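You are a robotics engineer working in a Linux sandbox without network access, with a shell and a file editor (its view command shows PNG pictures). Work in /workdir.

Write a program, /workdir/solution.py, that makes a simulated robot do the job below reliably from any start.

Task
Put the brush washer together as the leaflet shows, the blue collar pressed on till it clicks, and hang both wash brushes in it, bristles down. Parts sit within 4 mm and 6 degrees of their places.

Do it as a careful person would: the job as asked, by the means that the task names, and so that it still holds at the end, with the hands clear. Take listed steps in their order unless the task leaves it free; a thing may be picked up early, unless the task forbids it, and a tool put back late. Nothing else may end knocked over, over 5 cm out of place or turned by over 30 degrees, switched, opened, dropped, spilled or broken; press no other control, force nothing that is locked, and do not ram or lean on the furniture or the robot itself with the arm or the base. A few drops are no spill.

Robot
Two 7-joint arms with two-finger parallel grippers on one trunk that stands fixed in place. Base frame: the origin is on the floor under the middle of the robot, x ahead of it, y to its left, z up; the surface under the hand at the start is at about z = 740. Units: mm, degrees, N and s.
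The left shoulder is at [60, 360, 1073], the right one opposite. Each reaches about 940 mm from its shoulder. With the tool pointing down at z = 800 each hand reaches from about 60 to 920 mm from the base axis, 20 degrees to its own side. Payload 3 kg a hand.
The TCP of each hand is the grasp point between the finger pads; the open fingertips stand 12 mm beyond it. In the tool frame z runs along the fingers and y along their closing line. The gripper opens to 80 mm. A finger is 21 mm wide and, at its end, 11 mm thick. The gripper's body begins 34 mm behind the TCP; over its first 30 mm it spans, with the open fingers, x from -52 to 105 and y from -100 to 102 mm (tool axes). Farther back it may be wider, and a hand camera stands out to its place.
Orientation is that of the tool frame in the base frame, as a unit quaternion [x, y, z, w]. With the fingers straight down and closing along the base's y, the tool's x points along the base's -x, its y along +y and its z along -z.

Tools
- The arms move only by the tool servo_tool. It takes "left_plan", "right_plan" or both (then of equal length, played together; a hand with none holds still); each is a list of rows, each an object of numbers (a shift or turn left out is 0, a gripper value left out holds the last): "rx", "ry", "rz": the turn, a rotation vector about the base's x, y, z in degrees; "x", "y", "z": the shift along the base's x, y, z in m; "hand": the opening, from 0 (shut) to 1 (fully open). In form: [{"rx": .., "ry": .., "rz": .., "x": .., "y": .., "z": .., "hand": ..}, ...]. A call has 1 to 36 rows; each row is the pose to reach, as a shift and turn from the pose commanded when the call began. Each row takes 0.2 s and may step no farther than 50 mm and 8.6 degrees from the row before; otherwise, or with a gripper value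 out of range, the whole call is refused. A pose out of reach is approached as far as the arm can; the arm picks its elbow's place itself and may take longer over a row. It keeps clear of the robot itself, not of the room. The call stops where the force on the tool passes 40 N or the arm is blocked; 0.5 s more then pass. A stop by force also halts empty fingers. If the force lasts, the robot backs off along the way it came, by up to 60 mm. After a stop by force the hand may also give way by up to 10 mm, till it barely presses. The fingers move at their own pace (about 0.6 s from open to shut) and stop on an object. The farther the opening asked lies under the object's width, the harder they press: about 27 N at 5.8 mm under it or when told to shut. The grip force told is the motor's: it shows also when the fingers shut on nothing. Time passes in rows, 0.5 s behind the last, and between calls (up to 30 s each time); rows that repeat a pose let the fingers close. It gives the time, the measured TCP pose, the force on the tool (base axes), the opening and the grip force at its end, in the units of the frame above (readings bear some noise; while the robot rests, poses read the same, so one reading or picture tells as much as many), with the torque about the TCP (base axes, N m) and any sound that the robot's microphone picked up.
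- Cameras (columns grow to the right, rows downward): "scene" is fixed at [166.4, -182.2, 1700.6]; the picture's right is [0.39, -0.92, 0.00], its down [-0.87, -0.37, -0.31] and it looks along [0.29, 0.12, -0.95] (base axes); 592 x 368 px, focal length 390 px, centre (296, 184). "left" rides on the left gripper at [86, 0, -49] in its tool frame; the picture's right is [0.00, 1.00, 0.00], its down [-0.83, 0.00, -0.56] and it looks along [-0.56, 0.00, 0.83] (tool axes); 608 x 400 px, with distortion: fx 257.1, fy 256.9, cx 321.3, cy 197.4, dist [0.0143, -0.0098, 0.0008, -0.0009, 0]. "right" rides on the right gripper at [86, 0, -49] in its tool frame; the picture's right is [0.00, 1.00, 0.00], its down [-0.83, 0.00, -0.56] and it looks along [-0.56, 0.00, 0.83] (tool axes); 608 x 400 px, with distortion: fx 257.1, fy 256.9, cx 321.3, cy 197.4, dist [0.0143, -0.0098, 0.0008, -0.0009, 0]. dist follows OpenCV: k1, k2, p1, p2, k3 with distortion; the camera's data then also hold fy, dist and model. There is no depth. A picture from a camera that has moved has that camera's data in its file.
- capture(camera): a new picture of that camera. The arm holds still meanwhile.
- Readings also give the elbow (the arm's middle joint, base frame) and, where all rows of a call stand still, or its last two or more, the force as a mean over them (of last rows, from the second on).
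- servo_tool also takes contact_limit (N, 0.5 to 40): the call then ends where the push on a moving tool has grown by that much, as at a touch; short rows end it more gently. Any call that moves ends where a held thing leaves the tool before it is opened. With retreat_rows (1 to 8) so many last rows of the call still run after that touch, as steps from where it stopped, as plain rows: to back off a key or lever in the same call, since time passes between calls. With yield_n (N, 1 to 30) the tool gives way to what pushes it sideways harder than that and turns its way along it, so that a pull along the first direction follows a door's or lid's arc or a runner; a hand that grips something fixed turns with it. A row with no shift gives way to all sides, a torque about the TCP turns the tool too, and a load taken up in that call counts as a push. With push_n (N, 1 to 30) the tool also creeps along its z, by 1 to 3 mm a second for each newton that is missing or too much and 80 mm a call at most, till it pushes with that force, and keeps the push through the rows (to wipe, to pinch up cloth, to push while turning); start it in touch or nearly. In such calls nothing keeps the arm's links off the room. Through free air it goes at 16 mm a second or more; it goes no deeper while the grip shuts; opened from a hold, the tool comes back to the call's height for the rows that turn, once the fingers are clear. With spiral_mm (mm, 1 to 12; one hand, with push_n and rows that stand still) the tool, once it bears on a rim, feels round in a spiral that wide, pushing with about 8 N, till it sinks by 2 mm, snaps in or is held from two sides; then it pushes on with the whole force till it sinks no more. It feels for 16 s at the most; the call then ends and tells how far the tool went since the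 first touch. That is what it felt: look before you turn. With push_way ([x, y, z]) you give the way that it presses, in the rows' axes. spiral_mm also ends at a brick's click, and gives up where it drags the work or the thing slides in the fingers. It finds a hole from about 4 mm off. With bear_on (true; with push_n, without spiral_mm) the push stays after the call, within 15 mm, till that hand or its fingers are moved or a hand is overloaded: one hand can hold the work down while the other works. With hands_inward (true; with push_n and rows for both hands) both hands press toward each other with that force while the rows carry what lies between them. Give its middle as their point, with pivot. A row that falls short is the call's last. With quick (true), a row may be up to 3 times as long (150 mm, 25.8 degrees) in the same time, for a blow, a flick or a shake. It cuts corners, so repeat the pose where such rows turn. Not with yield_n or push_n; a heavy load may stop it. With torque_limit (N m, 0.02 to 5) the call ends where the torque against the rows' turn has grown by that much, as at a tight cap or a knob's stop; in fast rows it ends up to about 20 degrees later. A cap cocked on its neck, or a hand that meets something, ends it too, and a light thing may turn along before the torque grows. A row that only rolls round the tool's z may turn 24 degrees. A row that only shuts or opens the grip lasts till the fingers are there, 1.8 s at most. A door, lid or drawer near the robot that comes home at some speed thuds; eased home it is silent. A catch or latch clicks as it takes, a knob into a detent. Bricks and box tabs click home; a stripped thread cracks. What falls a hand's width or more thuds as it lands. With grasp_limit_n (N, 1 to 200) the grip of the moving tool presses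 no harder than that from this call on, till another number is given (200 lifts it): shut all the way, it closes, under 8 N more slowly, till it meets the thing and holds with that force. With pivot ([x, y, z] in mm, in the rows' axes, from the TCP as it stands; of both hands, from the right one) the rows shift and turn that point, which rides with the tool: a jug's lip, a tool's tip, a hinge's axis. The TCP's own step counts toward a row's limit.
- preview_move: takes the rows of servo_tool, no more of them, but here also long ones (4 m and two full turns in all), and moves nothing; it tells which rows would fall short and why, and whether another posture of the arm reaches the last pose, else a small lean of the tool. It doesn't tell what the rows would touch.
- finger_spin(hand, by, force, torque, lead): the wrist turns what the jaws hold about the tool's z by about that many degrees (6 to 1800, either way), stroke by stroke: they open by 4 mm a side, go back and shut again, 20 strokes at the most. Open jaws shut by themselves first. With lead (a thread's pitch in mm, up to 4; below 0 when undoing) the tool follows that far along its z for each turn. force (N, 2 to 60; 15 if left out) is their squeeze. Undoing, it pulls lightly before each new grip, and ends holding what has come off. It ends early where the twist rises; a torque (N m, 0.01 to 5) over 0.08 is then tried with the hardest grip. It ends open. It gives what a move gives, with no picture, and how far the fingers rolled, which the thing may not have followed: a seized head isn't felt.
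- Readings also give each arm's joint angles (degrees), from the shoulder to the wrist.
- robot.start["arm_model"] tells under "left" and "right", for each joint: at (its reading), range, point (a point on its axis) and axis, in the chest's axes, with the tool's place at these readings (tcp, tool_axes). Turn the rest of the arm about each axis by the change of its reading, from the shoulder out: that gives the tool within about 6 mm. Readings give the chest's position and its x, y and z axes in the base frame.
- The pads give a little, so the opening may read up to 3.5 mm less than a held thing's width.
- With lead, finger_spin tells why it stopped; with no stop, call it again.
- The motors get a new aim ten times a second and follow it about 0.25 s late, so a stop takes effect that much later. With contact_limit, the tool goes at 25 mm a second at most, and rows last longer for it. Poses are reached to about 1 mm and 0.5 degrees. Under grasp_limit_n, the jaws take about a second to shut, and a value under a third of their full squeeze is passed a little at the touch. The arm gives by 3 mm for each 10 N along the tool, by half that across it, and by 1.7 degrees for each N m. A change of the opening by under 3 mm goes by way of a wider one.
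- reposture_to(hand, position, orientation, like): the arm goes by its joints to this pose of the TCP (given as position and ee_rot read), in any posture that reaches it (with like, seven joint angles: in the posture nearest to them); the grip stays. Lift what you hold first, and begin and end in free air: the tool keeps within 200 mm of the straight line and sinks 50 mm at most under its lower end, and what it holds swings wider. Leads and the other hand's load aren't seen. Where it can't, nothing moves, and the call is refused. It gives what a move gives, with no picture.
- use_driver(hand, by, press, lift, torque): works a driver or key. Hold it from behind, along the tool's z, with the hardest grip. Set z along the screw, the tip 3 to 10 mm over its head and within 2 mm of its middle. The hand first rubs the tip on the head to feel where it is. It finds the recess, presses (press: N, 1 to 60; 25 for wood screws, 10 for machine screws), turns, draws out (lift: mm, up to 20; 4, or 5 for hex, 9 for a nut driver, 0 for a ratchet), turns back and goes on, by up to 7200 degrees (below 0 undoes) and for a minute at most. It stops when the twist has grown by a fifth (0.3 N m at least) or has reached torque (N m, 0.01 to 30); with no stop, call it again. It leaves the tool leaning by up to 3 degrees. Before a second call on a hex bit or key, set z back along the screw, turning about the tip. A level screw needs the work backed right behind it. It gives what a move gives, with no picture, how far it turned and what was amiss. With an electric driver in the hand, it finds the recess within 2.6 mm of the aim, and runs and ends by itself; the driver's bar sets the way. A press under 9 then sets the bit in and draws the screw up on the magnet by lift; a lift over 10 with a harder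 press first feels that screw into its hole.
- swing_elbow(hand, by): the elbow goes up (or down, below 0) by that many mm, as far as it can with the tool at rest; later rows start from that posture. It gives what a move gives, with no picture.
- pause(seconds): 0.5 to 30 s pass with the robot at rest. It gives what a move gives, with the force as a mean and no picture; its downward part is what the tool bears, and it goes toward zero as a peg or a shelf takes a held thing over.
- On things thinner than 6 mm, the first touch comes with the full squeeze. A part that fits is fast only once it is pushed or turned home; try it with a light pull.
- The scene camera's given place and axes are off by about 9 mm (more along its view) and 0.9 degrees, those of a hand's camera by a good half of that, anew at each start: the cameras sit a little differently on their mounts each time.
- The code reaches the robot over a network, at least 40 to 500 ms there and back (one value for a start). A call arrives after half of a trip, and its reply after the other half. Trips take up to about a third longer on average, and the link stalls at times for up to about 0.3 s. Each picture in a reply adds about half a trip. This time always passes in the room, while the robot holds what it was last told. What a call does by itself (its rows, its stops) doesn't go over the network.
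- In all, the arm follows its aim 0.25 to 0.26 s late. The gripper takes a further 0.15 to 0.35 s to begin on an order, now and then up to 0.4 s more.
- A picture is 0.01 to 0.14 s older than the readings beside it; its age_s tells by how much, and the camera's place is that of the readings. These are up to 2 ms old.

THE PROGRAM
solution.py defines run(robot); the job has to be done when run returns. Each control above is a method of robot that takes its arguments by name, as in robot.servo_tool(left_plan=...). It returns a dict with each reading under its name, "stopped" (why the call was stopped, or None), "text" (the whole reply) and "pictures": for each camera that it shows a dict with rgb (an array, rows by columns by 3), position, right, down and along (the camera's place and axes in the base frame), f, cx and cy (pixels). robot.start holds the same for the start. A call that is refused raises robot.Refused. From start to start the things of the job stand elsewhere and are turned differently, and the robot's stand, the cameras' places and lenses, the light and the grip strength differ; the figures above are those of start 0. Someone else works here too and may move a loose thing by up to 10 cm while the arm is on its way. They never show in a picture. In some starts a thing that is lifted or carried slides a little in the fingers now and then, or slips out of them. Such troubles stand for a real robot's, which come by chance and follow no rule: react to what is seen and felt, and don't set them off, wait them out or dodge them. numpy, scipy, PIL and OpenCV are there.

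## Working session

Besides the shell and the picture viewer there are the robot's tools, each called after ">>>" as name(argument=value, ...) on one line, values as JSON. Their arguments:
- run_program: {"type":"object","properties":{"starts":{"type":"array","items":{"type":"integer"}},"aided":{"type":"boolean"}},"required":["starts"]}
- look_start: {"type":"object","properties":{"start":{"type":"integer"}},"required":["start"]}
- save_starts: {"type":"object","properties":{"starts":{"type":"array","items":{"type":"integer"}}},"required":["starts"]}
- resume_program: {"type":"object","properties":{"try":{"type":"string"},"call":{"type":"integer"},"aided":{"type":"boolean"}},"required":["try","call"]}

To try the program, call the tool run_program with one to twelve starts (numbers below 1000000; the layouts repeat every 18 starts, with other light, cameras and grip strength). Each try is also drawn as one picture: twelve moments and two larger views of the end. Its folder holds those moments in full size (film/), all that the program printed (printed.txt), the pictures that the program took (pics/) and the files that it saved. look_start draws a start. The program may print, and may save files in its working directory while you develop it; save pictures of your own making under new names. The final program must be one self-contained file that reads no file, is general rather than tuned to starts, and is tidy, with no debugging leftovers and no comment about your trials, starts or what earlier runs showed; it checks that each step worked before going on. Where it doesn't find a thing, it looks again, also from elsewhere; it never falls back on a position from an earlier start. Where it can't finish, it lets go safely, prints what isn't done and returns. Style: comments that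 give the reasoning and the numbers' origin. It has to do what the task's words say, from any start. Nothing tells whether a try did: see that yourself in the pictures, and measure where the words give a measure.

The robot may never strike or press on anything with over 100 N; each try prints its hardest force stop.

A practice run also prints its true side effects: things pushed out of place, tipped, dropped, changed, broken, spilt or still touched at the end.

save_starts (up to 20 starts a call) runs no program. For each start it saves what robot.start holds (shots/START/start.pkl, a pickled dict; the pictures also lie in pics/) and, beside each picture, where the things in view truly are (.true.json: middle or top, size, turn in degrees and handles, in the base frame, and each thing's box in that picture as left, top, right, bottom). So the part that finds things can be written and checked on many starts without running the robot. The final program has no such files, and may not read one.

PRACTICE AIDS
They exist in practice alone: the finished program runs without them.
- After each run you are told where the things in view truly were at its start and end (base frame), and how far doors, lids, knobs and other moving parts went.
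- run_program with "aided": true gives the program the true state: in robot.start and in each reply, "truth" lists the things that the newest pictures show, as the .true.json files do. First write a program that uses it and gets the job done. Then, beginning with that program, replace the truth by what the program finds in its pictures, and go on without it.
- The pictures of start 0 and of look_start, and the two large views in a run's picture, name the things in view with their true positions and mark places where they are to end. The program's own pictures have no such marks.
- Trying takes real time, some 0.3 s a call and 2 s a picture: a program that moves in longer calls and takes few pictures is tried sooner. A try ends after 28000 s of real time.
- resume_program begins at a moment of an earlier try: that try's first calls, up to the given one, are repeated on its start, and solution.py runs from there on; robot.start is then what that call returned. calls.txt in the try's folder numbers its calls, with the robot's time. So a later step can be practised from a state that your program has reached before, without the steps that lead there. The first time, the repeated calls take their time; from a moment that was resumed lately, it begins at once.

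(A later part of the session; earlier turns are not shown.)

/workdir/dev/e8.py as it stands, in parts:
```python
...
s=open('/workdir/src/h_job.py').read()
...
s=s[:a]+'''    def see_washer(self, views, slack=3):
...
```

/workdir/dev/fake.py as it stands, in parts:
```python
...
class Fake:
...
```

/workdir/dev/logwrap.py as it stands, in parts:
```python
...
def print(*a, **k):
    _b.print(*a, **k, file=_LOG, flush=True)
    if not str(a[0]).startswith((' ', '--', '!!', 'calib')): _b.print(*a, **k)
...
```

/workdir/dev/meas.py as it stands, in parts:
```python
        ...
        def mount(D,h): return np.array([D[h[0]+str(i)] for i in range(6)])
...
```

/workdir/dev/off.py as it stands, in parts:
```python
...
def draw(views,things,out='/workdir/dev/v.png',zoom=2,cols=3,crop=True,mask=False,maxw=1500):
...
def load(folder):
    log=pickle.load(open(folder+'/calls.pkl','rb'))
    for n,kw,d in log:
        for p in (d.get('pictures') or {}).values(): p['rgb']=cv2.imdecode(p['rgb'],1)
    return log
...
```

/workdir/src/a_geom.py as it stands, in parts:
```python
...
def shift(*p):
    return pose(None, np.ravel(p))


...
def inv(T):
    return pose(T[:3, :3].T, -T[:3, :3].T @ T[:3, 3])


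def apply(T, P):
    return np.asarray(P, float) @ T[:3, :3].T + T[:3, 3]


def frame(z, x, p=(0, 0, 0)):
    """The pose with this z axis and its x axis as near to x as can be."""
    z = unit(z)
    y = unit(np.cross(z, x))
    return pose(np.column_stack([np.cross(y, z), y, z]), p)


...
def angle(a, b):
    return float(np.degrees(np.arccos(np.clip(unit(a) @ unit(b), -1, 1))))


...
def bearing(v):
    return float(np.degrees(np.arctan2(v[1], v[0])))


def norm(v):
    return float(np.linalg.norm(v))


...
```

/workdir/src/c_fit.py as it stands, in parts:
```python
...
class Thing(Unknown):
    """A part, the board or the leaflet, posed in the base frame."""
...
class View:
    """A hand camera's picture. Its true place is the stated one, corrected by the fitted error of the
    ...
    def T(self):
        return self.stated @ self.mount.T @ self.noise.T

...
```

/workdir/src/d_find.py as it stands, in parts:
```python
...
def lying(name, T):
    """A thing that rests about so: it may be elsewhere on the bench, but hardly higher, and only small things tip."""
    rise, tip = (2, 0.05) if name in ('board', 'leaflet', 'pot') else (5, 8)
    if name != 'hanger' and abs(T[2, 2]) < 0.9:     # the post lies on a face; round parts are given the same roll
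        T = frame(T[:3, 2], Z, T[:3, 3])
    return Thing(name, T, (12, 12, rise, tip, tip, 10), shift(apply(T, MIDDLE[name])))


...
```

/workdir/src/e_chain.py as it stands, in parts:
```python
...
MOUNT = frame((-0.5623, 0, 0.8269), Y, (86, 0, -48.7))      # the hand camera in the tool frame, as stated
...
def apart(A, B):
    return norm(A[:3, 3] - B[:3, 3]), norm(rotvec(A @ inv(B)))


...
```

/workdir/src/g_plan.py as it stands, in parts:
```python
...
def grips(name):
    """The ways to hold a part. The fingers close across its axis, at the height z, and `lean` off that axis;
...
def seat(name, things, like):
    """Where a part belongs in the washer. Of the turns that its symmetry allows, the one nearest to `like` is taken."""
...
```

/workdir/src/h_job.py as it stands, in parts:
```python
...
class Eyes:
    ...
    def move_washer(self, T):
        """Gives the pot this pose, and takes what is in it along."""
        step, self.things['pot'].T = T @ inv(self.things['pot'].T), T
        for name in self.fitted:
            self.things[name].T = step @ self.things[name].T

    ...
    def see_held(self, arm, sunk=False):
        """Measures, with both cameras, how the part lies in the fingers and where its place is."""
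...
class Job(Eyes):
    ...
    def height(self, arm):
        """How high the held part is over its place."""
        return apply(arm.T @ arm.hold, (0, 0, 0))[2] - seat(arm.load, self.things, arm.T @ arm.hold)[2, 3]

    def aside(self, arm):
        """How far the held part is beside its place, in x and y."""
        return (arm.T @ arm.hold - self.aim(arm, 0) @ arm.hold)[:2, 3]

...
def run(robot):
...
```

View /workdir/runs/042_start148/film.png

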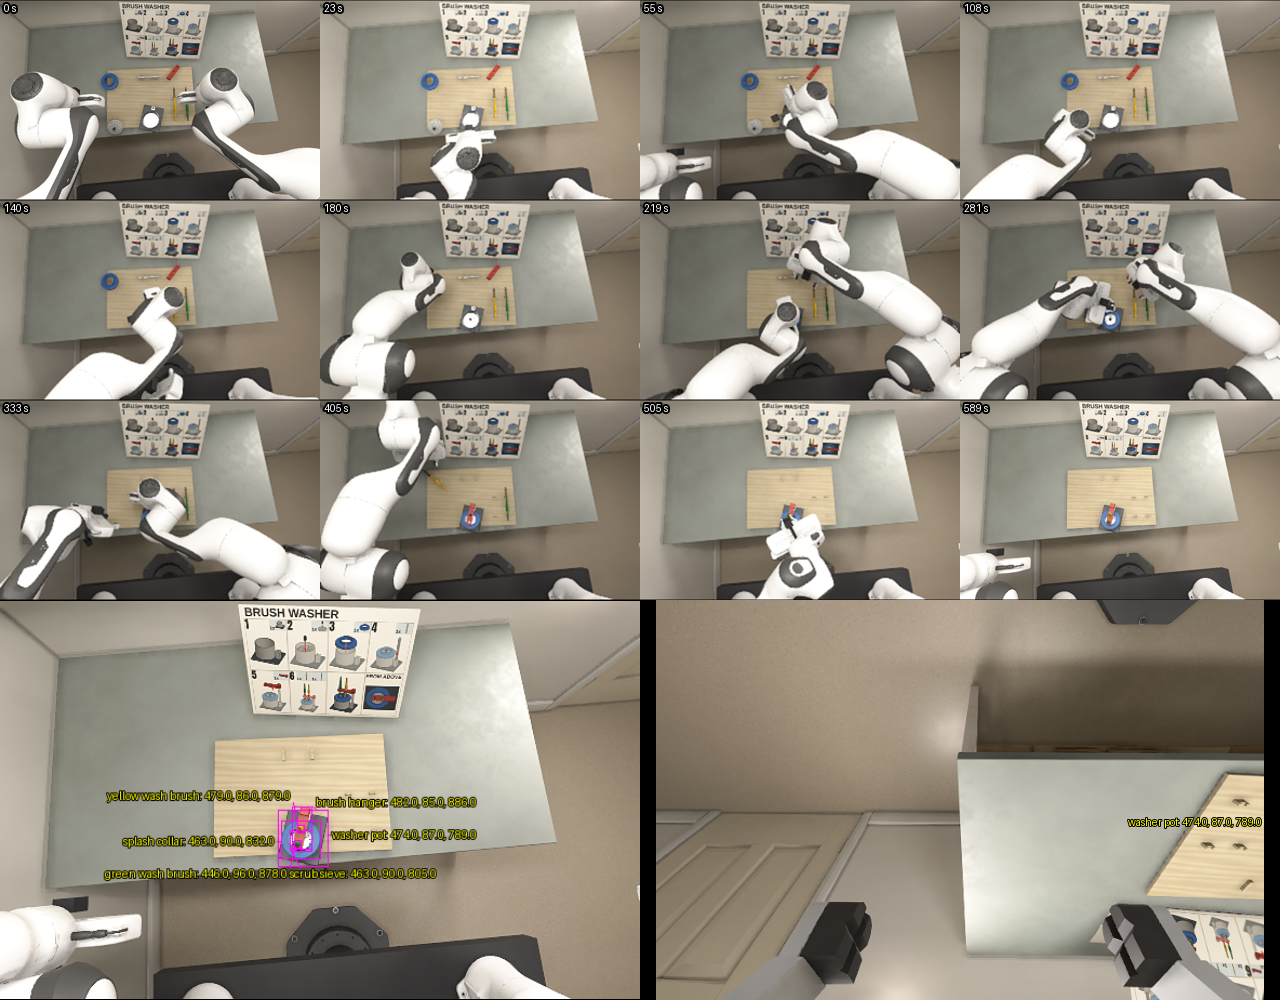

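>>> run_program(starts=[156,157,158,159,160,161])

```text
start 156: the program ran to its end; ended at 529 s after 210 calls; force stops 0; side effects: none; picture: runs/043_start156/film.png
truly, at the start (base frame, mm): washer pot middle [542.0, 151.0, 789.0], turned 132.0 degrees; scrub sieve middle [474.0, 381.0, 789.0], turned -2.0 degrees; square post middle [656.0, 144.0, 764.0], turned -98.0 degrees; brush hanger middle [658.0, -35.0, 764.0], turned 55.0 degrees; green wash brush middle [497.0, -57.0, 765.0], turned -90.0 degrees; yellow wash brush middle [497.0, 8.0, 765.0], turned -90.0 degrees; splash collar middle [632.0, 366.0, 763.0], turned -23.0 degrees; brush washer board middle [546.0, 139.0, 753.0], turned -90.0 degrees; brush washer leaflet middle [863.0, 67.0, 873.0], turned -93.0 degrees
truly, at the end (base frame, mm): washer pot middle [542.0, 151.0, 789.0], turned 132.0 degrees; scrub sieve middle [550.0, 142.0, 805.0], turned -98.0 degrees; square post middle [509.0, 187.0, 831.0], turned -138.0 degrees; brush hanger middle [536.0, 157.0, 886.0], turned 132.0 degrees; green wash brush middle [561.0, 130.0, 878.0], turned -174.0 degrees; yellow wash brush middle [539.0, 154.0, 879.0], turned -72.0 degrees; splash collar middle [549.0, 142.0, 832.0], turned -32.0 degrees
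post: the post has slipped out of the fingers
hanger: the hanger is not where it was
The brush washer is put together, with both brushes in it.

start 157: the program ran to its end; ended at 528 s after 213 calls; force stops 0; side effects: none; picture: runs/043_start157/film.png
truly, at the start (base frame, mm): washer pot middle [442.0, 88.0, 789.0], turned 86.0 degrees; scrub sieve middle [383.0, 250.0, 790.0], turned -95.0 degrees; square post middle [658.0, 82.0, 764.0], turned -16.0 degrees; brush hanger middle [636.0, -188.0, 753.0], turned 2.0 degrees; green wash brush middle [504.0, -123.0, 765.0], turned -88.0 degrees; yellow wash brush middle [502.0, -59.0, 765.0], turned -88.0 degrees; splash collar middle [690.0, 306.0, 760.0], turned 108.0 degrees; brush washer board middle [548.0, 74.0, 753.0], turned -88.0 degrees
truly, at the end (base frame, mm): washer pot middle [441.0, 88.0, 789.0], turned 86.0 degrees; scrub sieve middle [441.0, 77.0, 805.0], turned -60.0 degrees; square post middle [445.0, 137.0, 831.0], turned -94.0 degrees; brush hanger middle [442.0, 96.0, 886.0], turned 86.0 degrees; green wash brush middle [439.0, 58.0, 878.0], turned -150.0 degrees; yellow wash brush middle [441.0, 93.0, 879.0], turned -117.0 degrees; splash collar middle [440.0, 76.0, 832.0], turned 121.0 degrees
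The brush washer is put together, with both brushes in it.

start 158: the program ran to its end; ended at 649 s after 256 calls; force stops 0; side effects: none; picture: runs/043_start158/film.png
truly, at the start (base frame, mm): washer pot middle [509.0, 47.0, 789.0], turned -50.0 degrees; scrub sieve middle [581.0, 297.0, 790.0], turned -122.0 degrees; square post middle [713.0, 57.0, 764.0], turned 0.0 degrees; brush hanger middle [595.0, -175.0, 764.0], turned 3.0 degrees; green wash brush middle [537.0, -129.0, 765.0], turned -95.0 degrees; yellow wash brush middle [542.0, -64.0, 765.0], turned -95.0 degrees; splash collar middle [742.0, 205.0, 763.0], turned 131.0 degrees; brush washer board middle [603.0, 62.0, 753.0], turned -95.0 degrees
truly, at the end (base frame, mm): washer pot middle [510.0, 47.0, 789.0], turned -50.0 degrees; scrub sieve middle [502.0, 54.0, 805.0], turned 164.0 degrees; square post middle [541.0, 9.0, 831.0], turned 130.0 degrees; brush hanger middle [515.0, 41.0, 886.0], turned -50.0 degrees; green wash brush middle [491.0, 70.0, 878.0], turned -9.0 degrees; yellow wash brush middle [512.0, 44.0, 879.0], turned -81.0 degrees; splash collar middle [502.0, 56.0, 832.0], turned 114.0 degrees
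post: the post has slipped out of the fingers
post: the post has slipped out of the fingers
The brush washer is put together, with both brushes in it.

start 159: the program ran to its end; ended at 469 s after 183 calls; force stops 0; side effects: none; picture: runs/043_start159/film.png
truly, at the start (base frame, mm): washer pot middle [549.0, 38.0, 789.0], turned -95.0 degrees; scrub sieve middle [630.0, 277.0, 785.0], turned -87.0 degrees; square post middle [743.0, 17.0, 764.0], turned -15.0 degrees; brush hanger middle [675.0, -3.0, 764.0], turned -67.0 degrees; green wash brush middle [586.0, -185.0, 765.0], turned -90.0 degrees; yellow wash brush middle [585.0, -120.0, 765.0], turned -90.0 degrees; splash collar middle [775.0, 183.0, 763.0], turned 23.0 degrees; brush washer board middle [633.0, 11.0, 753.0], turned -90.0 degrees
truly, at the end (base frame, mm): washer pot middle [549.0, 38.0, 789.0], turned -95.0 degrees; scrub sieve middle [549.0, 49.0, 805.0], turned -162.0 degrees; square post middle [545.0, -11.0, 831.0], turned 85.0 degrees; brush hanger middle [548.0, 30.0, 886.0], turned -95.0 degrees; green wash brush middle [552.0, 66.0, 878.0], turned -21.0 degrees; yellow wash brush middle [548.0, 32.0, 879.0], turned -79.0 degrees; splash collar middle [550.0, 49.0, 832.0], turned 10.0 degrees
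The brush washer is put together, with both brushes in it.

start 160: the program ran to its end; ended at 688 s after 262 calls; force stops 0; side effects: none; picture: runs/043_start160/film.png
truly, at the start (base frame, mm): washer pot middle [605.0, 11.0, 789.0], turned 41.0 degrees; scrub sieve middle [547.0, 184.0, 793.0], turned -156.0 degrees; square post middle [715.0, -20.0, 764.0], turned -85.0 degrees; brush hanger middle [770.0, -144.0, 761.0], turned -81.0 degrees; green wash brush middle [539.0, -206.0, 765.0], turned -95.0 degrees; yellow wash brush middle [545.0, -142.0, 765.0], turned -95.0 degrees; splash collar middle [668.0, 245.0, 760.0], turned -95.0 degrees; brush washer board middle [605.0, -16.0, 753.0], turned -95.0 degrees
truly, at the end (base frame, mm): washer pot middle [606.0, 12.0, 789.0], turned 41.0 degrees; scrub sieve middle [596.0, 4.0, 805.0], turned 179.0 degrees; square post middle [642.0, 44.0, 831.0], turned -49.0 degrees; brush hanger middle [612.0, 17.0, 886.0], turned 41.0 degrees; green wash brush middle [583.0, -8.0, 878.0], turned 177.0 degrees; yellow wash brush middle [609.0, 15.0, 879.0], turned 168.0 degrees; splash collar middle [597.0, 4.0, 832.0], turned -153.0 degrees
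collar: the collar is not where it was
post: the post is not to be made out in the fingers
The brush washer is put together, with both brushes in it.

start 161: the program ran to its end; ended at 1552 s after 589 calls; force stops 0; side effects: none; picture: runs/043_start161/film.png
truly, at the start (base frame, mm): washer pot middle [562.0, 20.0, 789.0], turned -168.0 degrees; scrub sieve middle [404.0, 132.0, 783.0], turned 1.0 degrees; square post middle [700.0, 58.0, 764.0], turned 54.0 degrees; brush hanger middle [723.0, -135.0, 764.0], turned 93.0 degrees; green wash brush middle [536.0, -139.0, 765.0], turned -91.0 degrees; yellow wash brush middle [537.0, -74.0, 765.0], turned -91.0 degrees; splash collar middle [707.0, 271.0, 763.0], turned -17.0 degrees; brush washer board middle [590.0, 55.0, 753.0], turned -91.0 degrees
truly, at the end (base frame, mm): washer pot middle [556.0, 22.0, 789.0], turned -163.0 degrees; scrub sieve middle [568.0, 24.0, 805.0], turned -61.0 degrees; square post middle [509.0, 7.0, 830.0], turned 17.0 degrees; brush hanger middle [502.0, 239.0, 764.0], turned -136.0 degrees; green wash brush middle [536.0, -139.0, 765.0], turned -91.0 degrees; yellow wash brush middle [538.0, -74.0, 765.0], turned -91.0 degrees; splash collar middle [567.0, 25.0, 832.0], turned -22.0 degrees
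post: the post is not to be made out in the fingers
post: the post is not to be made out in the fingers
hanger: the hanger does not go in
hanger: the hanger does not go in
hanger: the hanger does not go in
hanger: the hanger does not go in
hanger: the hanger does not go in
hanger: the hanger does not go in
hanger: the hanger does not go in
hanger: the hanger does not go in
Not done: hanger, yellow, green, last look.
```

View /workdir/runs/043_start161/film.png

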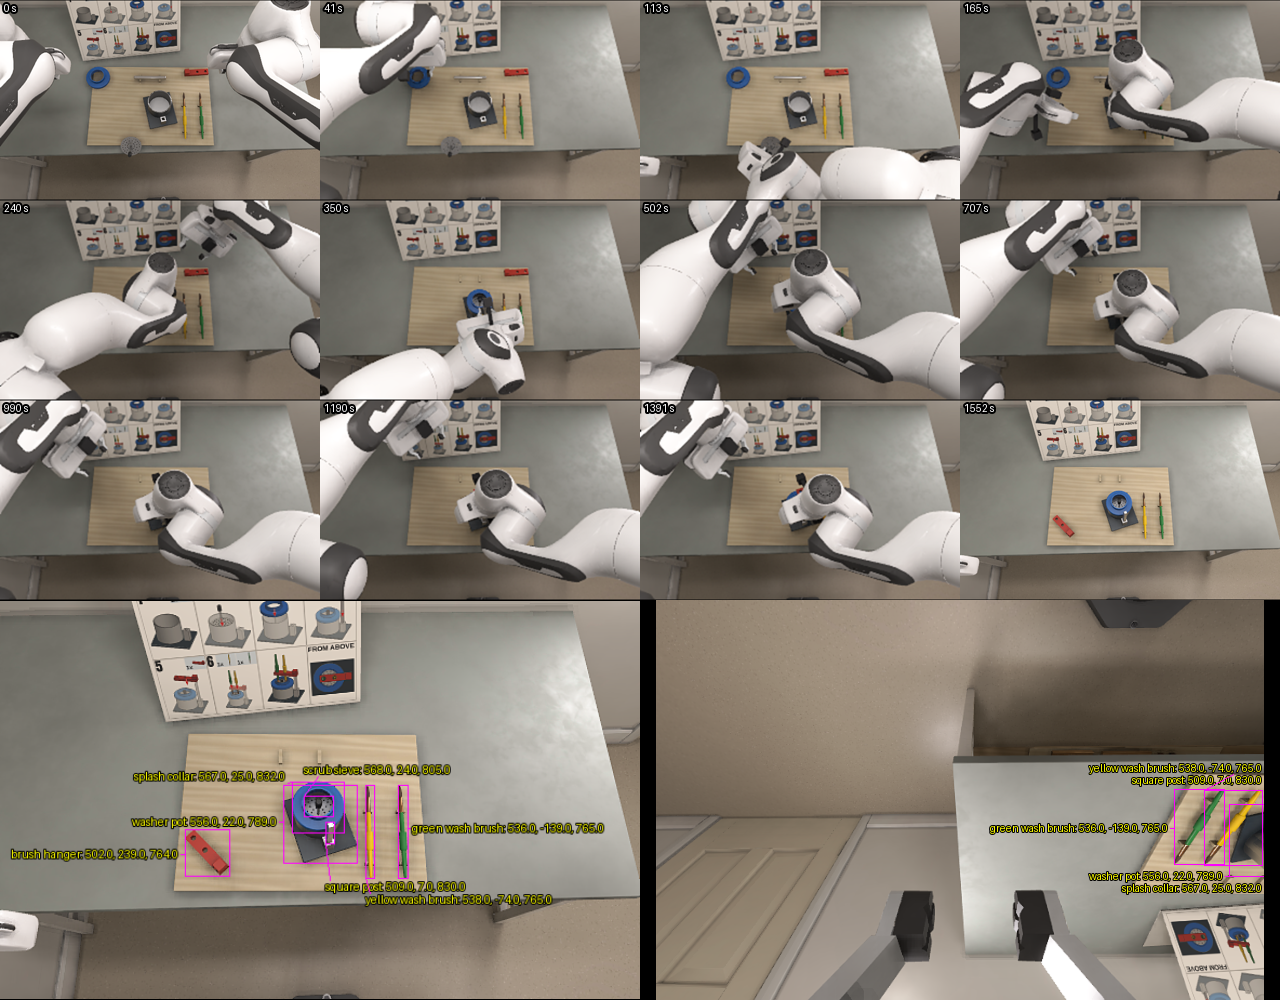

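```bash
cd /workdir; awk '{printf "%s:%s%s ", $1, int($2), substr($4,1,1)}' runs/043_start161/calls.txt | cut -c1-2600; echo; ls runs/043_start161/pics | grep png | sed 's/.png//;s/_left/L/;s/_right/R/' | head -120 | tr '\n' ' '; cat runs/043_start161/pics/002*.json
```

```text
1:2s 2:3c 3:6s 4:6c 5:16s 6:21s 7:21c 8:27s 9:29r 10:29c 11:34s 12:35c 13:39s 14:40c 15:44s 16:49s 17:50c 18:55s 19:58r 20:59c 21:64s 22:64c 23:69s 24:69c 25:105s 26:106c 27:110s 28:110c 29:112s 30:114s 31:117s 32:122s 33:125s 34:130s 35:133s 36:136s 37:138s 38:145s 39:145c 40:146c 41:149s 42:150c 43:151c 44:153s 45:154c 46:154c 47:157s 48:159s 49:161s 50:161c 51:162c 52:164s 53:165c 54:166c 55:168s 56:172s 57:174s 58:177s 59:178c 60:179c 61:188s 62:192s 63:194r 64:195c 65:199s 66:199c 67:202s 68:206s 69:210s 70:213s 71:215s 72:218s 73:226s 74:228s 75:229c 76:230c 77:233s 78:234c 79:234c 80:237s 81:239s 82:239c 83:240c 84:243s 85:247s 86:247c 87:248c 88:259s 89:261s 90:264s 91:265c 92:268s 93:269c 94:271s 95:275s 96:284s 97:291s 98:292c 99:292c 100:298s 101:298c 102:299c 103:303s 104:304c 105:305c 106:310s 107:311s 108:313s 109:314c 110:315c 111:319s 112:320c 113:320c 114:325s 115:325c 116:326c 117:331s 118:334s 119:336s 120:337c 121:337c 122:342s 123:348s 124:350s 125:357s 126:358c 127:359c 128:364s 129:365c 130:366c 131:371s 132:372s 133:374s 134:375c 135:376c 136:381s 137:382c 138:382c 139:388s 140:390s 141:398s 142:400s 143:402s 144:402c 145:403c 146:408s 147:414s 148:416s 149:424s 150:424c 151:425c 152:429s 153:429c 154:430c 155:435s 156:435c 157:436c 158:441s 159:441c 160:442c 161:447s 162:449s 163:452s 164:453c 165:454c 166:457s 167:460s 168:461c 169:462c 170:471s 171:473s 172:477s 173:477c 174:481s 175:482c 176:484s 177:488s 178:493s 179:501s 180:503r 181:504c 182:505c 183:508s 184:509c 185:510c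 186:512s 187:514s 188:515s 189:516c 190:516c 191:519s 192:520s 193:528s 194:530s 195:532s 196:534s 197:535c 198:536c 199:539s 200:541s 201:541c 202:542c 203:545s 204:545c 205:546c 206:548s 207:549c 208:549c 209:552s 210:553s 211:564s 212:566s 213:567s 214:570s 215:571c 216:571c 217:575s 218:576s 219:577c 220:578c 221:580s 222:580c 223:581c 224:584s 225:585s 226:600s 227:602s 228:603s 229:606s 230:606c 231:607c 232:610s 233:613s 234:619s 235:621s 236:630s 237:630c 238:631c 239:634s 240:635c 241:635c 242:638s 243:638c 244:639c 245:642s 246:643s 247:645s 248:645c 249:646c 250:649s 251:649c 252:650c 253:652s 254:654s 255:664s 256:666s 257:668s 258:670s 259:671c 260:671c 261:675s 262:676s 263:677c 264:678c 265:680s 266:681c 267:681c 268:684s 269:685s 270:700s 271:702s 272:704s 273:706s 274:707c 275:707c 276:710s 277:712s 278:713c 279:714c 280:716s 281:717s 282:732s 283:734s 284:736s 285:738s 286:739c 287:740c 288:743s 289:746s 290:752s 291:754s 292:762s 293:763c 294:764c 295:767s 296:768c 297:769c 298:771s 299:772s 300:774s 301:775c 302:775c 303:778s 304:779s 

000L 000R 000_scene 002R 005L 009L 014L 017L 019L 024R 028R 031R 034R 037R 039R 054R 055L 058R 059L 061R 062L 067R 068L 071R 072L 078R 079L 084L 087L 098L 099R 101L 102R 106L 107R 110L 111R 116L 118L 125L 126R 128L 129R 131L 132R 137L 138R 140L 141R 143L 144R 149L 150R 156L 157R 159L 160R 165L 166R 168L 169R 176L 177R 183L 184R 186L 187R 189L 190R 192L 193R 198L 199R 202L 203R 208R 210R 217R 218L 220R 221L 225R 226L 234R 235L 238R 239L 241R 242L 244R 245L 253R 254L 257R 258L 260R 261L 269R 270L 276R 277L 280R 281L 283R 284L 288R 289L 291R 292L 300R 301L 304R 305L 307R 308L 316R 317L 320R 321L 328R {"position": [345.1, -171.1, 1130.0], "right": [-0.0005, 1.0, -0.0014], "down": [0.8266, 0.0012, 0.5626], "along": [0.5626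, -0.0008, -0.8266], "f": 257.1, "cx": 321.3, "cy": 197.4, "fy": 256.9, "dist": [0.0143, -0.0098, 0.0008, -0.0009, 0], "model": "radial", "age_s": 0.039}
```

```bash
cd /workdir; cat > dev/sheet.py <<'E'
# sheet.py run cols zoom name[:x,y,w,h]...   (pictures turned upright)
import sys; from PIL import Image, ImageDraw
ims=[]
for a in sys.argv[4:]:
    n,*c=a.split(':'); im=Image.open(f'/workdir/runs/{sys.argv[1]}/pics/{n[:-1]}_{"left" if n[-1]=="L" else "right"}.png').convert('RGB').rotate(180)
    if c: x,y,w,h=map(int,c[0].split(',')); im=im.crop((x,y,x+w,y+h))
    z=float(sys.argv[3]); im=im.resize((int(im.width*z),int(im.height*z)),Image.LANCZOS); ImageDraw.Draw(im).text((4,4),n,fill='red'); ims.append(im)
k=int(sys.argv[2]); w,h=max(i.width for i in ims),max(i.height for i in ims)
W=Image.new('RGB',(w*k,h*-(-len(ims)//k)))
for i,im in enumerate(ims): W.paste(im,(w*(i%k),h*(i//k)))
W.save('/workdir/dev/v.png')
E
python dev/sheet.py 043_start161 4 1.3 234R:140,0,300,300 235L:140,30,300,300 238R:140,0,300,300 239L:140,30,300,300 241R:140,0,300,300 242L:140,30,300,300 244R:140,0,300,300 245L:140,30,300,300 253R:140,0,300,300 254L:140,30,300,300 269R:140,0,300,300 270L:140,30,300,300; ls runs/043_start161/pics | grep png | sed 's/.png//;s/_left/L/;s/_right/R/' | awk '{printf "%d=%s ", NR-3, $1}' | cut -c380-900; grep capture runs/043_start161/calls.txt | awk '{printf "%d=%s ", NR, $1}' | cut -c330-780
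```

```text
46=141R 47=143L 48=144R 49=149L 50=150R 51=156L 52=157R 53=159L 54=160R 55=165L 56=166R 57=168L 58=169R 59=176L 60=177R 61=183L 62=184R 63=186L 64=187R 65=189L 66=190R 67=192L 68=193R 69=198L 70=199R 71=202L 72=203R 73=208R 74=210R 75=217R 76=218L 77=220R 78=221L 79=225R 80=226L 81=234R 82=235L 83=238R 84=239L 85=241R 86=242L 87=244R 88=245L 89=253R 90=254L 91=257R 92=258L 93=260R 94=261L 95=269R 96=270L 97=276R 98=277L 99=280R 100=281L 101=283R 102=284L 103=288R 104=289L 105=291R 106=292L 107=300R 108=301L 109=304R
5=134 56=135 57=137 58=138 59=144 60=145 61=150 62=151 63=153 64=154 65=156 66=157 67=159 68=160 69=164 70=165 71=168 72=169 73=173 74=175 75=181 76=182 77=184 78=185 79=189 80=190 81=197 82=198 83=201 84=202 85=204 86=205 87=207 88=208 89=215 90=216 91=219 92=220 93=222 94=223 95=230 96=231 97=237 98=238 99=240 100=241 101=243 102=244 103=248 104=249 105=251 106=252 107=259 108=260 109=263 110=264 111=266 112=267 113=274 114=275 115=278 116=279 1
```

View /workdir/dev/v.png

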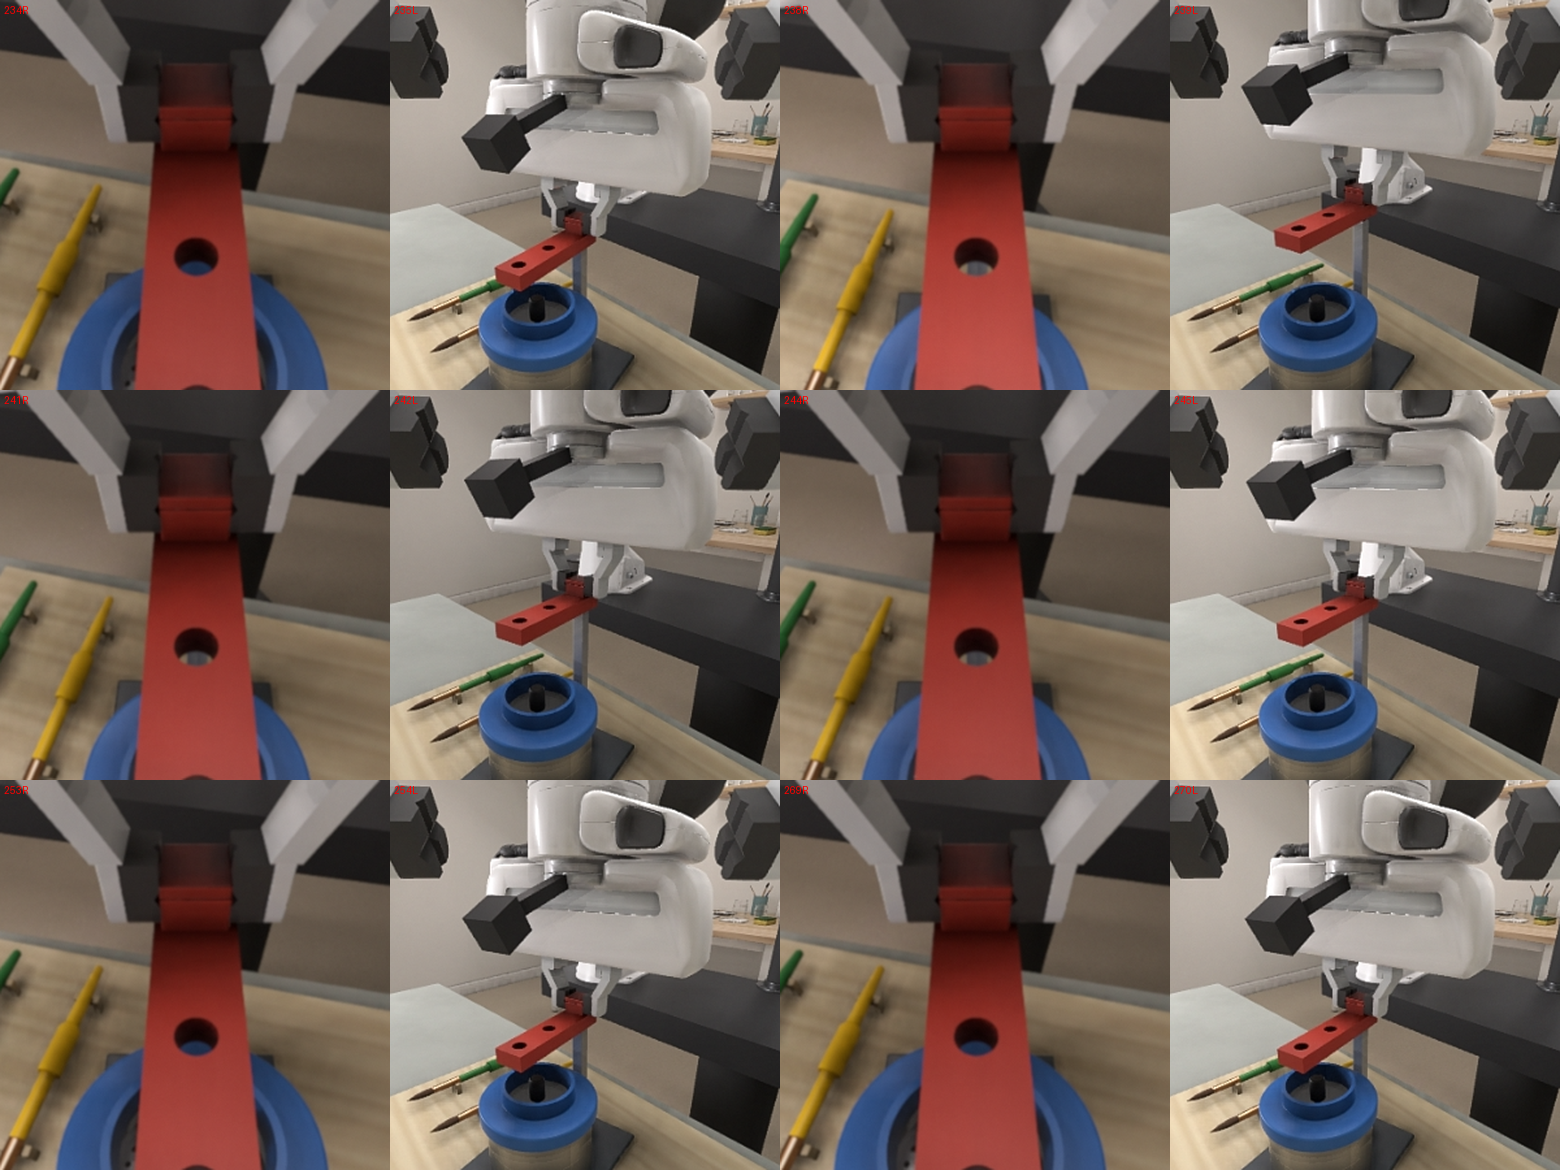

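```bash
cd /workdir/dev; cat > rp.py <<'E'
# replay from the pictures of a final-build try
from off import *
from fake import Fake
import builtins, os
class Try:
    def __init__(s,run):
        s.d=f'/workdir/runs/{run}/pics'; s.names=sorted(os.path.basename(f)[:-4] for f in glob.glob(s.d+'/*.png') if not os.path.basename(f).startswith('000'))
        s.job=job=Job(Fake(int(run.split('start')[1])%18)); s.arm=dict(L=job.arms[0],R=job.arms[1])
        for a in job.arms: a.T=a.rest; a.gap=80
    def pic(s,n):
        f=f'{s.d}/{n[:-1]}_{"left" if n[-1]=="L" else "right"}'; p=json.load(open(f+'.json')); p['rgb']=cv2.imread(f+'.png')[:,:,::-1]; return p
    def pose(s,*ns):
        for n in ns:
            p=s.pic(n); s.arm[n[-1]].T=frame(p['along'],p['right'],p['position'])@inv(MOUNT)
    def view(s,n):
        s.pose(n); a=s.arm[n[-1]]
        return View(s.pic(n),a.hand,a.mount,{b.hand:b.T for b in s.job.arms},{b.hand:b.gap for b in s.job.arms})
    def short(s): return [n[:3]+n[4].upper() for n in s.names]
    def survey(s):
        job=s.job; q=iter(s.short())
        def look(arm):
            n=next(q); assert s.arm[n[-1]] is arm or len(job.things)==0,n; arm.other.T=arm.other.rest; return s.view(n)
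        for a in job.arms: a.look=functools.partial(look,a); a.go=lambda *k,**w:0; a.make_room=lambda:0
        job.spot=lambda *a,**k:True
        job.survey(); del job.spot
    def held(s,a,b,sunk=False):
        s.pose(a,b); arm=s.arm[a[-1]]; arm.look=lambda:s.view(a); arm.other.look=lambda:s.view(b)
        try: s.job.see_held(arm,sunk)
        except Setback as e: builtins.print('   !!',e)
E
cat > t51.py <<'E'
from rp import *
t=Try('043_start161'); t.survey(); job=t.job
pickle.dump(({k:v.T for k,v in job.things.items()},[a.mount.T for a in job.arms]),open('s161.pkl','wb'))
for n in t.short()[34:96]:
    t.pose(n); T=t.arm[n[-1]].T
    if int(n[:3])%1==0 and T[2,3]<940 and norm(T[:2,3]-(513,10))<60: print(n,T[:3,3].round(1),end=' | ')
E
OMP_NUM_THREADS=1 python t51.py; grep -h calibrated ../runs/03[678]_*/log.txt | awk '{printf "%s ", $2}'; grep -n -B2 -A32 "def see_held" ../src/h_job.py | grep DEV
```

```text
calibrated 0.64 [array([ 0.52, -2.8 ,  0.84, -0.18, -0.05, -0.24]), array([ 1.24, -2.42,  0.55, -0.02,  0.2 ,  0.05])] [573.24  21.82 750.73] [590.21  54.09 749.7 ]
125L [504.3   7.8 925.1] | 128L [506.9   7.4 887.6] | 131L [506.1   7.7 886.4] | 137L [505.9   6.8 890.3] | 140L [505.6   6.8 883.3] | 143L [505.5   6.7 883.4] | 149L [506.7   8.3 849.5] | 156L [506.3   7.9 920.9] | 159L [507.    6.5 887.9] | 165L [505.4   7.1 891. ] | 168L [506.5   7.5 885.9] | 176L [505.1   8.3 849.1] | 183L [505.6   7.4 921.8] | 186L [507.3   6.9 890.8] | 189L [509.    7.7 889.5] | 192L [506.2   7.1 887.4] | 198L [506.7   8.2 849.1] | 202L [464.    0.6 874.6] | 220R [513.2   8.4 925.5] | 225R [512.    6.8 926. ] | 234R [515.8   9.4 899.3] | 238R [512.4   6.5 925.6] | 241R [511.8   6.8 922.9] | 244R [510.8   6.8 922.2] | 253R [515.9  10.  899.4] | 257R [511.6   6.2 927.6] | 260R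 [511.2   6.3 922.3] | 269R [515.6  10.8 899.3] | 0.64 0.74 0.67 0.67 0.65 0.65 0.62 0.69 0.68 0.68 0.66 0.61 0.77 0.66 0.69 0.68 0.60 0.71 0.71 0.69 0.68 0.69 0.67 0.59 0.63 0.70 0.62 0.68 0.70 0.65 0.69 0.72 0.72 0.62 0.70 0.73 238-        print('   held', name, 'score %.2f pot %.2f' % (score, pot_score), 'slid', offset(arm.T, part.T @ inv(arm.hold)), 'off', offset(seat(name, self.things, part.T), part.T), np.array([support(t, [v], everything) for t in (part, bearer) for v in views])) # DEV
```

```bash
cd /workdir/dev; cat > t52.py <<'E'
from rp import *
def setup(fitted):
    t=Try('043_start161'); job=t.job; th,m=pickle.load(open('s161.pkl','rb'))
    job.things.update({k:lying(k,T) for k,T in th.items()})
    for a,T in zip(job.arms,m): a.mount.T=T
    for n in fitted: job.things[n]=Thing(n,seat(n,job.things,job.things['pot'].T)); job.fitted.append(n)
    return t,job
if __name__=='__main__':
    t,job=setup(['sieve','collar','post']); R=t.arm['R']; t.pose('217R')
    R.load,R.gap,R.width='hanger',18.,18.4
    R.hold=min((g.hold for g in grips('hanger') if g.flaw<0.1),key=lambda h:apart(R.T@h,seat('hanger',job.things,np.eye(4)))[1])
    for a,b,s in [('217R','218L',0),('220R','221L',0),('225R','226L',0),('234R','235L',1),('238R','239L',0),('241R','242L',0),('244R','245L',0),('253R','254L',1)]:
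        if s:
            t.pose(a); print('  aside before',job.aside(R)); job.move_washer(shift(*job.aside(R),0)@job.things['pot'].T)
        t.held(a,b,bool(s)); P=job.things['pot'].T
        print(a,'pot',P[:2,3].round(1),'%.1f'%bearing(P[:3,0]),'post top',apply(job.things['post'].T,(0,0,131))[:2].round(1),'hanger',(R.T@R.hold)[:3,3].round(1),'aside',job.aside(R),'h %.1f'%job.height(R))
        if a in('225R','234R'): globals().setdefault('V',[]).append(([t.view(a),t.view(b)],[Thing(k,job.things[k].T) for k in ('pot','post','hanger','collar')]))
    ims=[]
    for v,th in V: draw(v[1:],th,zoom=3.5,cols=1); ims.append(cv2.imread('v.png'))
    H=max(i.shape[0] for i in ims); cv2.imwrite('v.png',np.hstack([cv2.copyMakeBorder(i,H-i.shape[0],0,0,0,0) for i in ims]))
E
OMP_NUM_THREADS=1 python t52.py | cut -c1-190
```

```text
   held hanger score 0.77 pot 0.65 slid [-0.75 -0.16 -0.13  0.14 -2.7   0.11] off [ 1.15  0.26 60.49  0.19 -2.26 -0.69] [0.75 0.89 0.   0.87]
217R pot [573.3  21.6] -168.3 post top [513.3   9. ] hanger [512.2   8.4 933.8] aside [-1.09 -0.67] h 60.5
   held hanger score 0.79 pot 0.63 slid [ 0.12  0.03  0.26 -0.04 -2.04 -0.  ] off [ 1.4   0.17 27.05 -0.54 -1.47  0.25] [0.77 0.9  0.   0.8 ]
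220R pot [573.5  21.7] -168.2 post top [513.2   9.1] hanger [511.9   8.6 900.4] aside [-1.37 -0.54] h 27.0
   held hanger score 0.78 pot 0.61 slid [ 0.03 -0.04 -0.05 -0.02  0.03 -0.01] off [ 1.26  1.43 27.48  0.05  0.19  0.29] [0.78 0.88 0.   0.77]
225R pot [573.5  21.7] -168.2 post top [512.6   8.7] hanger [511.6   7.  900.9] aside [-1.08 -1.82] h 27.5
  aside before [2.52 1.19]
   held hanger score 0.84 pot 0.55 slid [-0.    0.08 -0.08  0.22 -0.05  0.01] off [-2.17 -1.16  0.8  -0.95  0.15 -0.27] [0.81 0.91 0.   0.81]
234R pot [573.6  22.1] -168.3 post top [513.3   8.2] hanger [515.2  10.  874.3] aside [1.89 1.57] h 0.8
   held hanger score 0.78 pot 0.63 slid [ 0.08 -0.08  0.09 -0.23  0.04 -0.02] off [ 0.37  1.58 26.99 -0.41  0.25  0.2 ] [0.79 0.87 0.   0.78]
238R pot [573.6  21.8] -168.2 post top [512.2   8.6] hanger [512.2   6.9 900.5] aside [-0.24 -1.8 ] h 27.0
   held hanger score 0.81 pot 0.62 slid [-0.09  0.05 -0.15 -0.   -0.02 -0.01] off [ 0.79  1.35 24.48 -0.31  0.67  0.21] [0.79 0.9  0.   0.76]
241R pot [573.6  21.8] -168.3 post top [512.2   8.6] hanger [511.7   7.1 898. ] aside [-0.7  -1.64] h 24.5
   held hanger score 0.79 pot 0.63 slid [ 0.   -0.01  0.18  0.01 -0.04  0.01] off [ 1.76  1.12 23.53 -0.34  0.59  0.18] [0.78 0.9  0.   0.81]
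244R pot [573.7  21.8] -168.3 post top [512.1   8.6] hanger [510.6   7.2 897. ] aside [-1.7 -1.6] h 23.5
  aside before [2.92 1.62]
   held hanger score 0.82 pot 0.56 slid [ 0.04  0.02 -0.07  0.17 -0.04 -0.  ] off [-2.96 -1.59  0.79 -0.45 -0.44 -0.37] [0.82 0.9  0.   0.81]
253R pot [573.5  21.9] -168.2 post top [512.6   8.1] hanger [515.3  10.4 874.3] aside [2.56 2.16] h 0.8
```

View /workdir/dev/v.png

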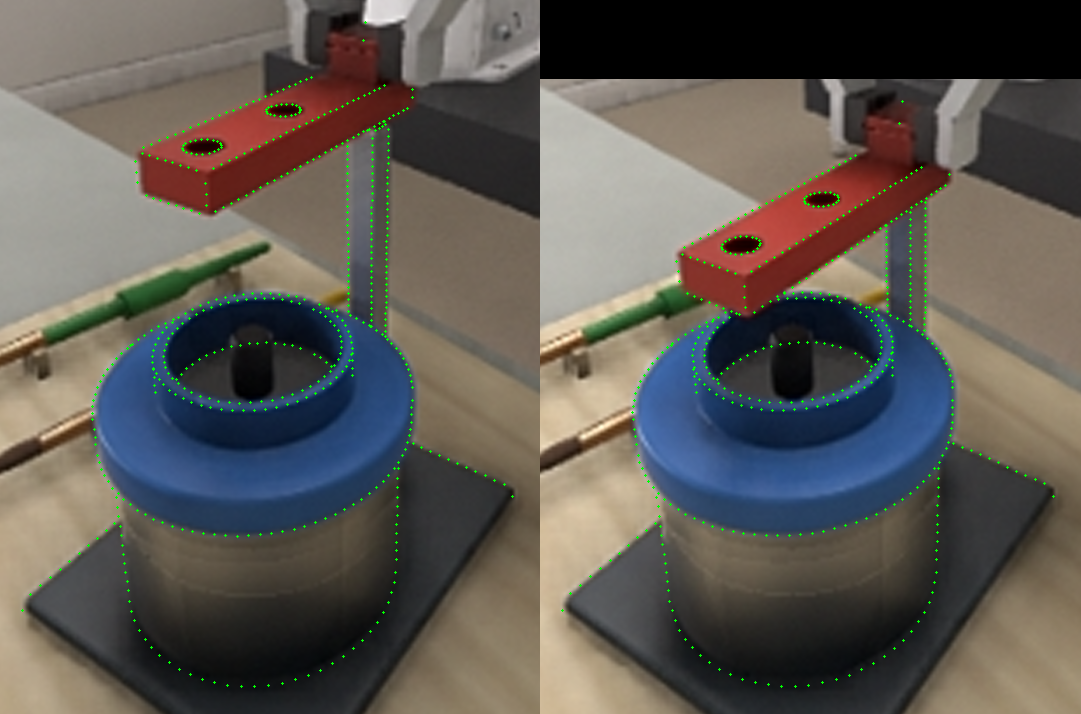

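```bash
cd /workdir/dev; cat > t53.py <<'E'
from t52 import *
t,job=setup(['sieve','collar']); L=t.arm['L']; t.pose('125L')
L.load,L.gap,L.width='post',9.5,10
S=seat('post',job.things,np.eye(4))
L.hold=min((g.hold for g in grips('post')),key=lambda h:3*angle((L.T@h)[:3,2],Z)+norm((L.T@h)[:3,3]-S[:3,3]-74*Z)); print(inv(L.hold)[:3,2:].T)
V=[]
for a,b,s in [('125L','126R',0),('128L','129R',0),('131L','132R',0),('137L','138R',0),('140L','141R',0),('143L','144R',0),('149L','150R',1),('156L','157R',0),('159L','160R',0),('165L','166R',0),('168L','169R',0),('176L','177R',1),('183L','184R',0),('186L','187R',0),('189L','190R',0),('192L','193R',0),('198L','199R',1)]:
    if s:
        t.pose(a); print('  aside before',job.aside(L)); job.move_washer(shift(*job.aside(L),0)@job.things['pot'].T)
    t.held(a,b,bool(s)); P=job.things['pot'].T
    if s or a=='143L': print(a,'pot',P[:2,3].round(1),'%.1f'%bearing(P[:3,0]),'post',(L.T@L.hold)[:3,3].round(1),'aside',job.aside(L),'h %.1f'%job.height(L))
    if a in('143L','149L'): V.append(([t.view(a),t.view(b)],[Thing(k,job.things[k].T) for k in ('pot','post','collar')]))
ims=[]
for v,th in V: draw(v,th,zoom=2.2,cols=2,maxw=900); ims.append(cv2.imread('v.png'))
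H=max(i.shape[0] for i in ims); cv2.imwrite('v.png',np.hstack([cv2.copyMakeBorder(i,H-i.shape[0],0,0,0,0) for i in ims]))
E
OMP_NUM_THREADS=1 python t53.py | sed 's/  */ /g' | cut -c1-170
```

```text
[[-0. -0.87 -0.48]
 [ 0. 9. 86. ]]
 held post score 0.59 pot 0.66 slid [ 2.4 0.27 -2.59 0.06 0.15 0.11] off [-0.27 1.15 78.21 -0.08 -0.04 -0.31] [0.41 0.57 0.61 0.62]
 held post score 0.49 pot 0.65 slid [-1.79 -0.14 1.16 -0.07 -0.11 -0.13] off [-1.1 -0.85 38.51 0.46 0.02 -0.42] [0.34 0.45 0.6 0.64]
 held post score 0.49 pot 0.68 slid [ 0.3 -0.15 -1.36 -0. 0.73 -0.01] off [-1.08 -0.08 38.33 -0.12 0.52 0.41] [0.34 0.48 0.75 0.65]
 held post score 0.55 pot 0.67 slid [ 1.02 -0.03 -0.84 0. -0.09 0.01] off [-1.19 0.44 43.52 -0.14 0.01 -0.16] [0.38 0.53 0.71 0.63]
 held post score 0.49 pot 0.69 slid [ 0.28 0. -0.13 0.01 -0.09 0.01] off [-1.16 0.66 36.83 -0.09 0.04 0.38] [0.38 0.52 0.76 0.65]
 held post score 0.46 pot 0.69 slid [-0.04 0.02 0.13 0. 0.19 0. ] off [-1.17 0.49 36.86 -0.27 0.03 -0.14] [0.38 0.47 0.72 0.64]
143L pot [572.6 22.1] -168.1 post [512.7 8.2 801.1] aside [-0.24 -1.25] h 36.9
 aside before [1.5 0.52]
 !! the post is not to be made out in the fingers
149L pot [573.7 22.4] -168.1 post [514.4 10. 767.2] aside [0.36 0.11] h 3.0
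 held post score 0.44 pot 0.67 slid [-1.25 -0.01 0.85 -0.01 0.18 -0.02] off [-0.03 0.51 72.84 -0.2 -0.09 -0.12] [0.41 0.41 0.67 0.64]
 held post score 0.48 pot 0.67 slid [-4.07 0.04 3.1 -0.02 -0.34 -0.04] off [-1.75 -0.89 34.79 -0.38 0.1 -0.09] [0.31 0.46 0.59 0.65]
 held post score 0.46 pot 0.65 slid [ 4.66 -0.09 -1.56 0.1 -1.87 0.17] off [-0.47 1.45 42.56 1.01 0. -0.21] [0.26 0.46 0.61 0.58]
 held post score 0.48 pot 0.67 slid [ 0.18 0.25 -0.35 -0. -0.08 0.02] off [-0.85 0.37 37.78 1.09 -0.03 -0.15] [0.25 0.49 0.7 0.64]
 aside before [0.14 0.06]
 !! the post is not to be made out in the fingers
176L pot [572.9 22.2] -168.0 post [513.4 9.7 765.4] aside [0.21 0.15] h 1.2
 held post score 0.60 pot 0.63 slid [-0.84 -0.11 -0.63 0.03 -0.19 0.07] off [-0.6 0.54 73.41 0.07 0.06 0.5 ] [0.42 0.6 0.7 0.58]
 held post score 0.55 pot 0.62 slid [-6.24 0.07 3.22 -0.12 2.01 -0.24] off [-2. -3.95 35.69 -1.96 0.32 0.17] [0.35 0.52 0.66 0.58]
 held post score 0.53 pot 0.64 slid [ 0.12 -0.11 -0.23 0.04 -0.21 0.08] off [-0.56 0.1 34.12 1.67 -0.19 0.33] [0.41 0.49 0.7 0.58]
 held post score 0.53 pot 0.63 slid [ 1.48 0.05 -1.32 -0. -0.18 0.02] off [-1.47 -0.55 34.22 -0.9 0.2 0.5 ] [0.39 0.49 0.66 0.58]
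 aside before [ 0.19 -0.1 ]
 held post score 0.44 pot 0.59 slid [-0.12 -0.13 0.13 -0.05 -0.02 -0.1 ] off [-0.05 -0.28 -4.37 -0.14 0.04 0.09] [0.38 0.4 0.69 0.54]
198L pot [572.9 21.6] -168.6 post [513.4 9.6 759.9] aside [0.29 0.01] h -4.4
```

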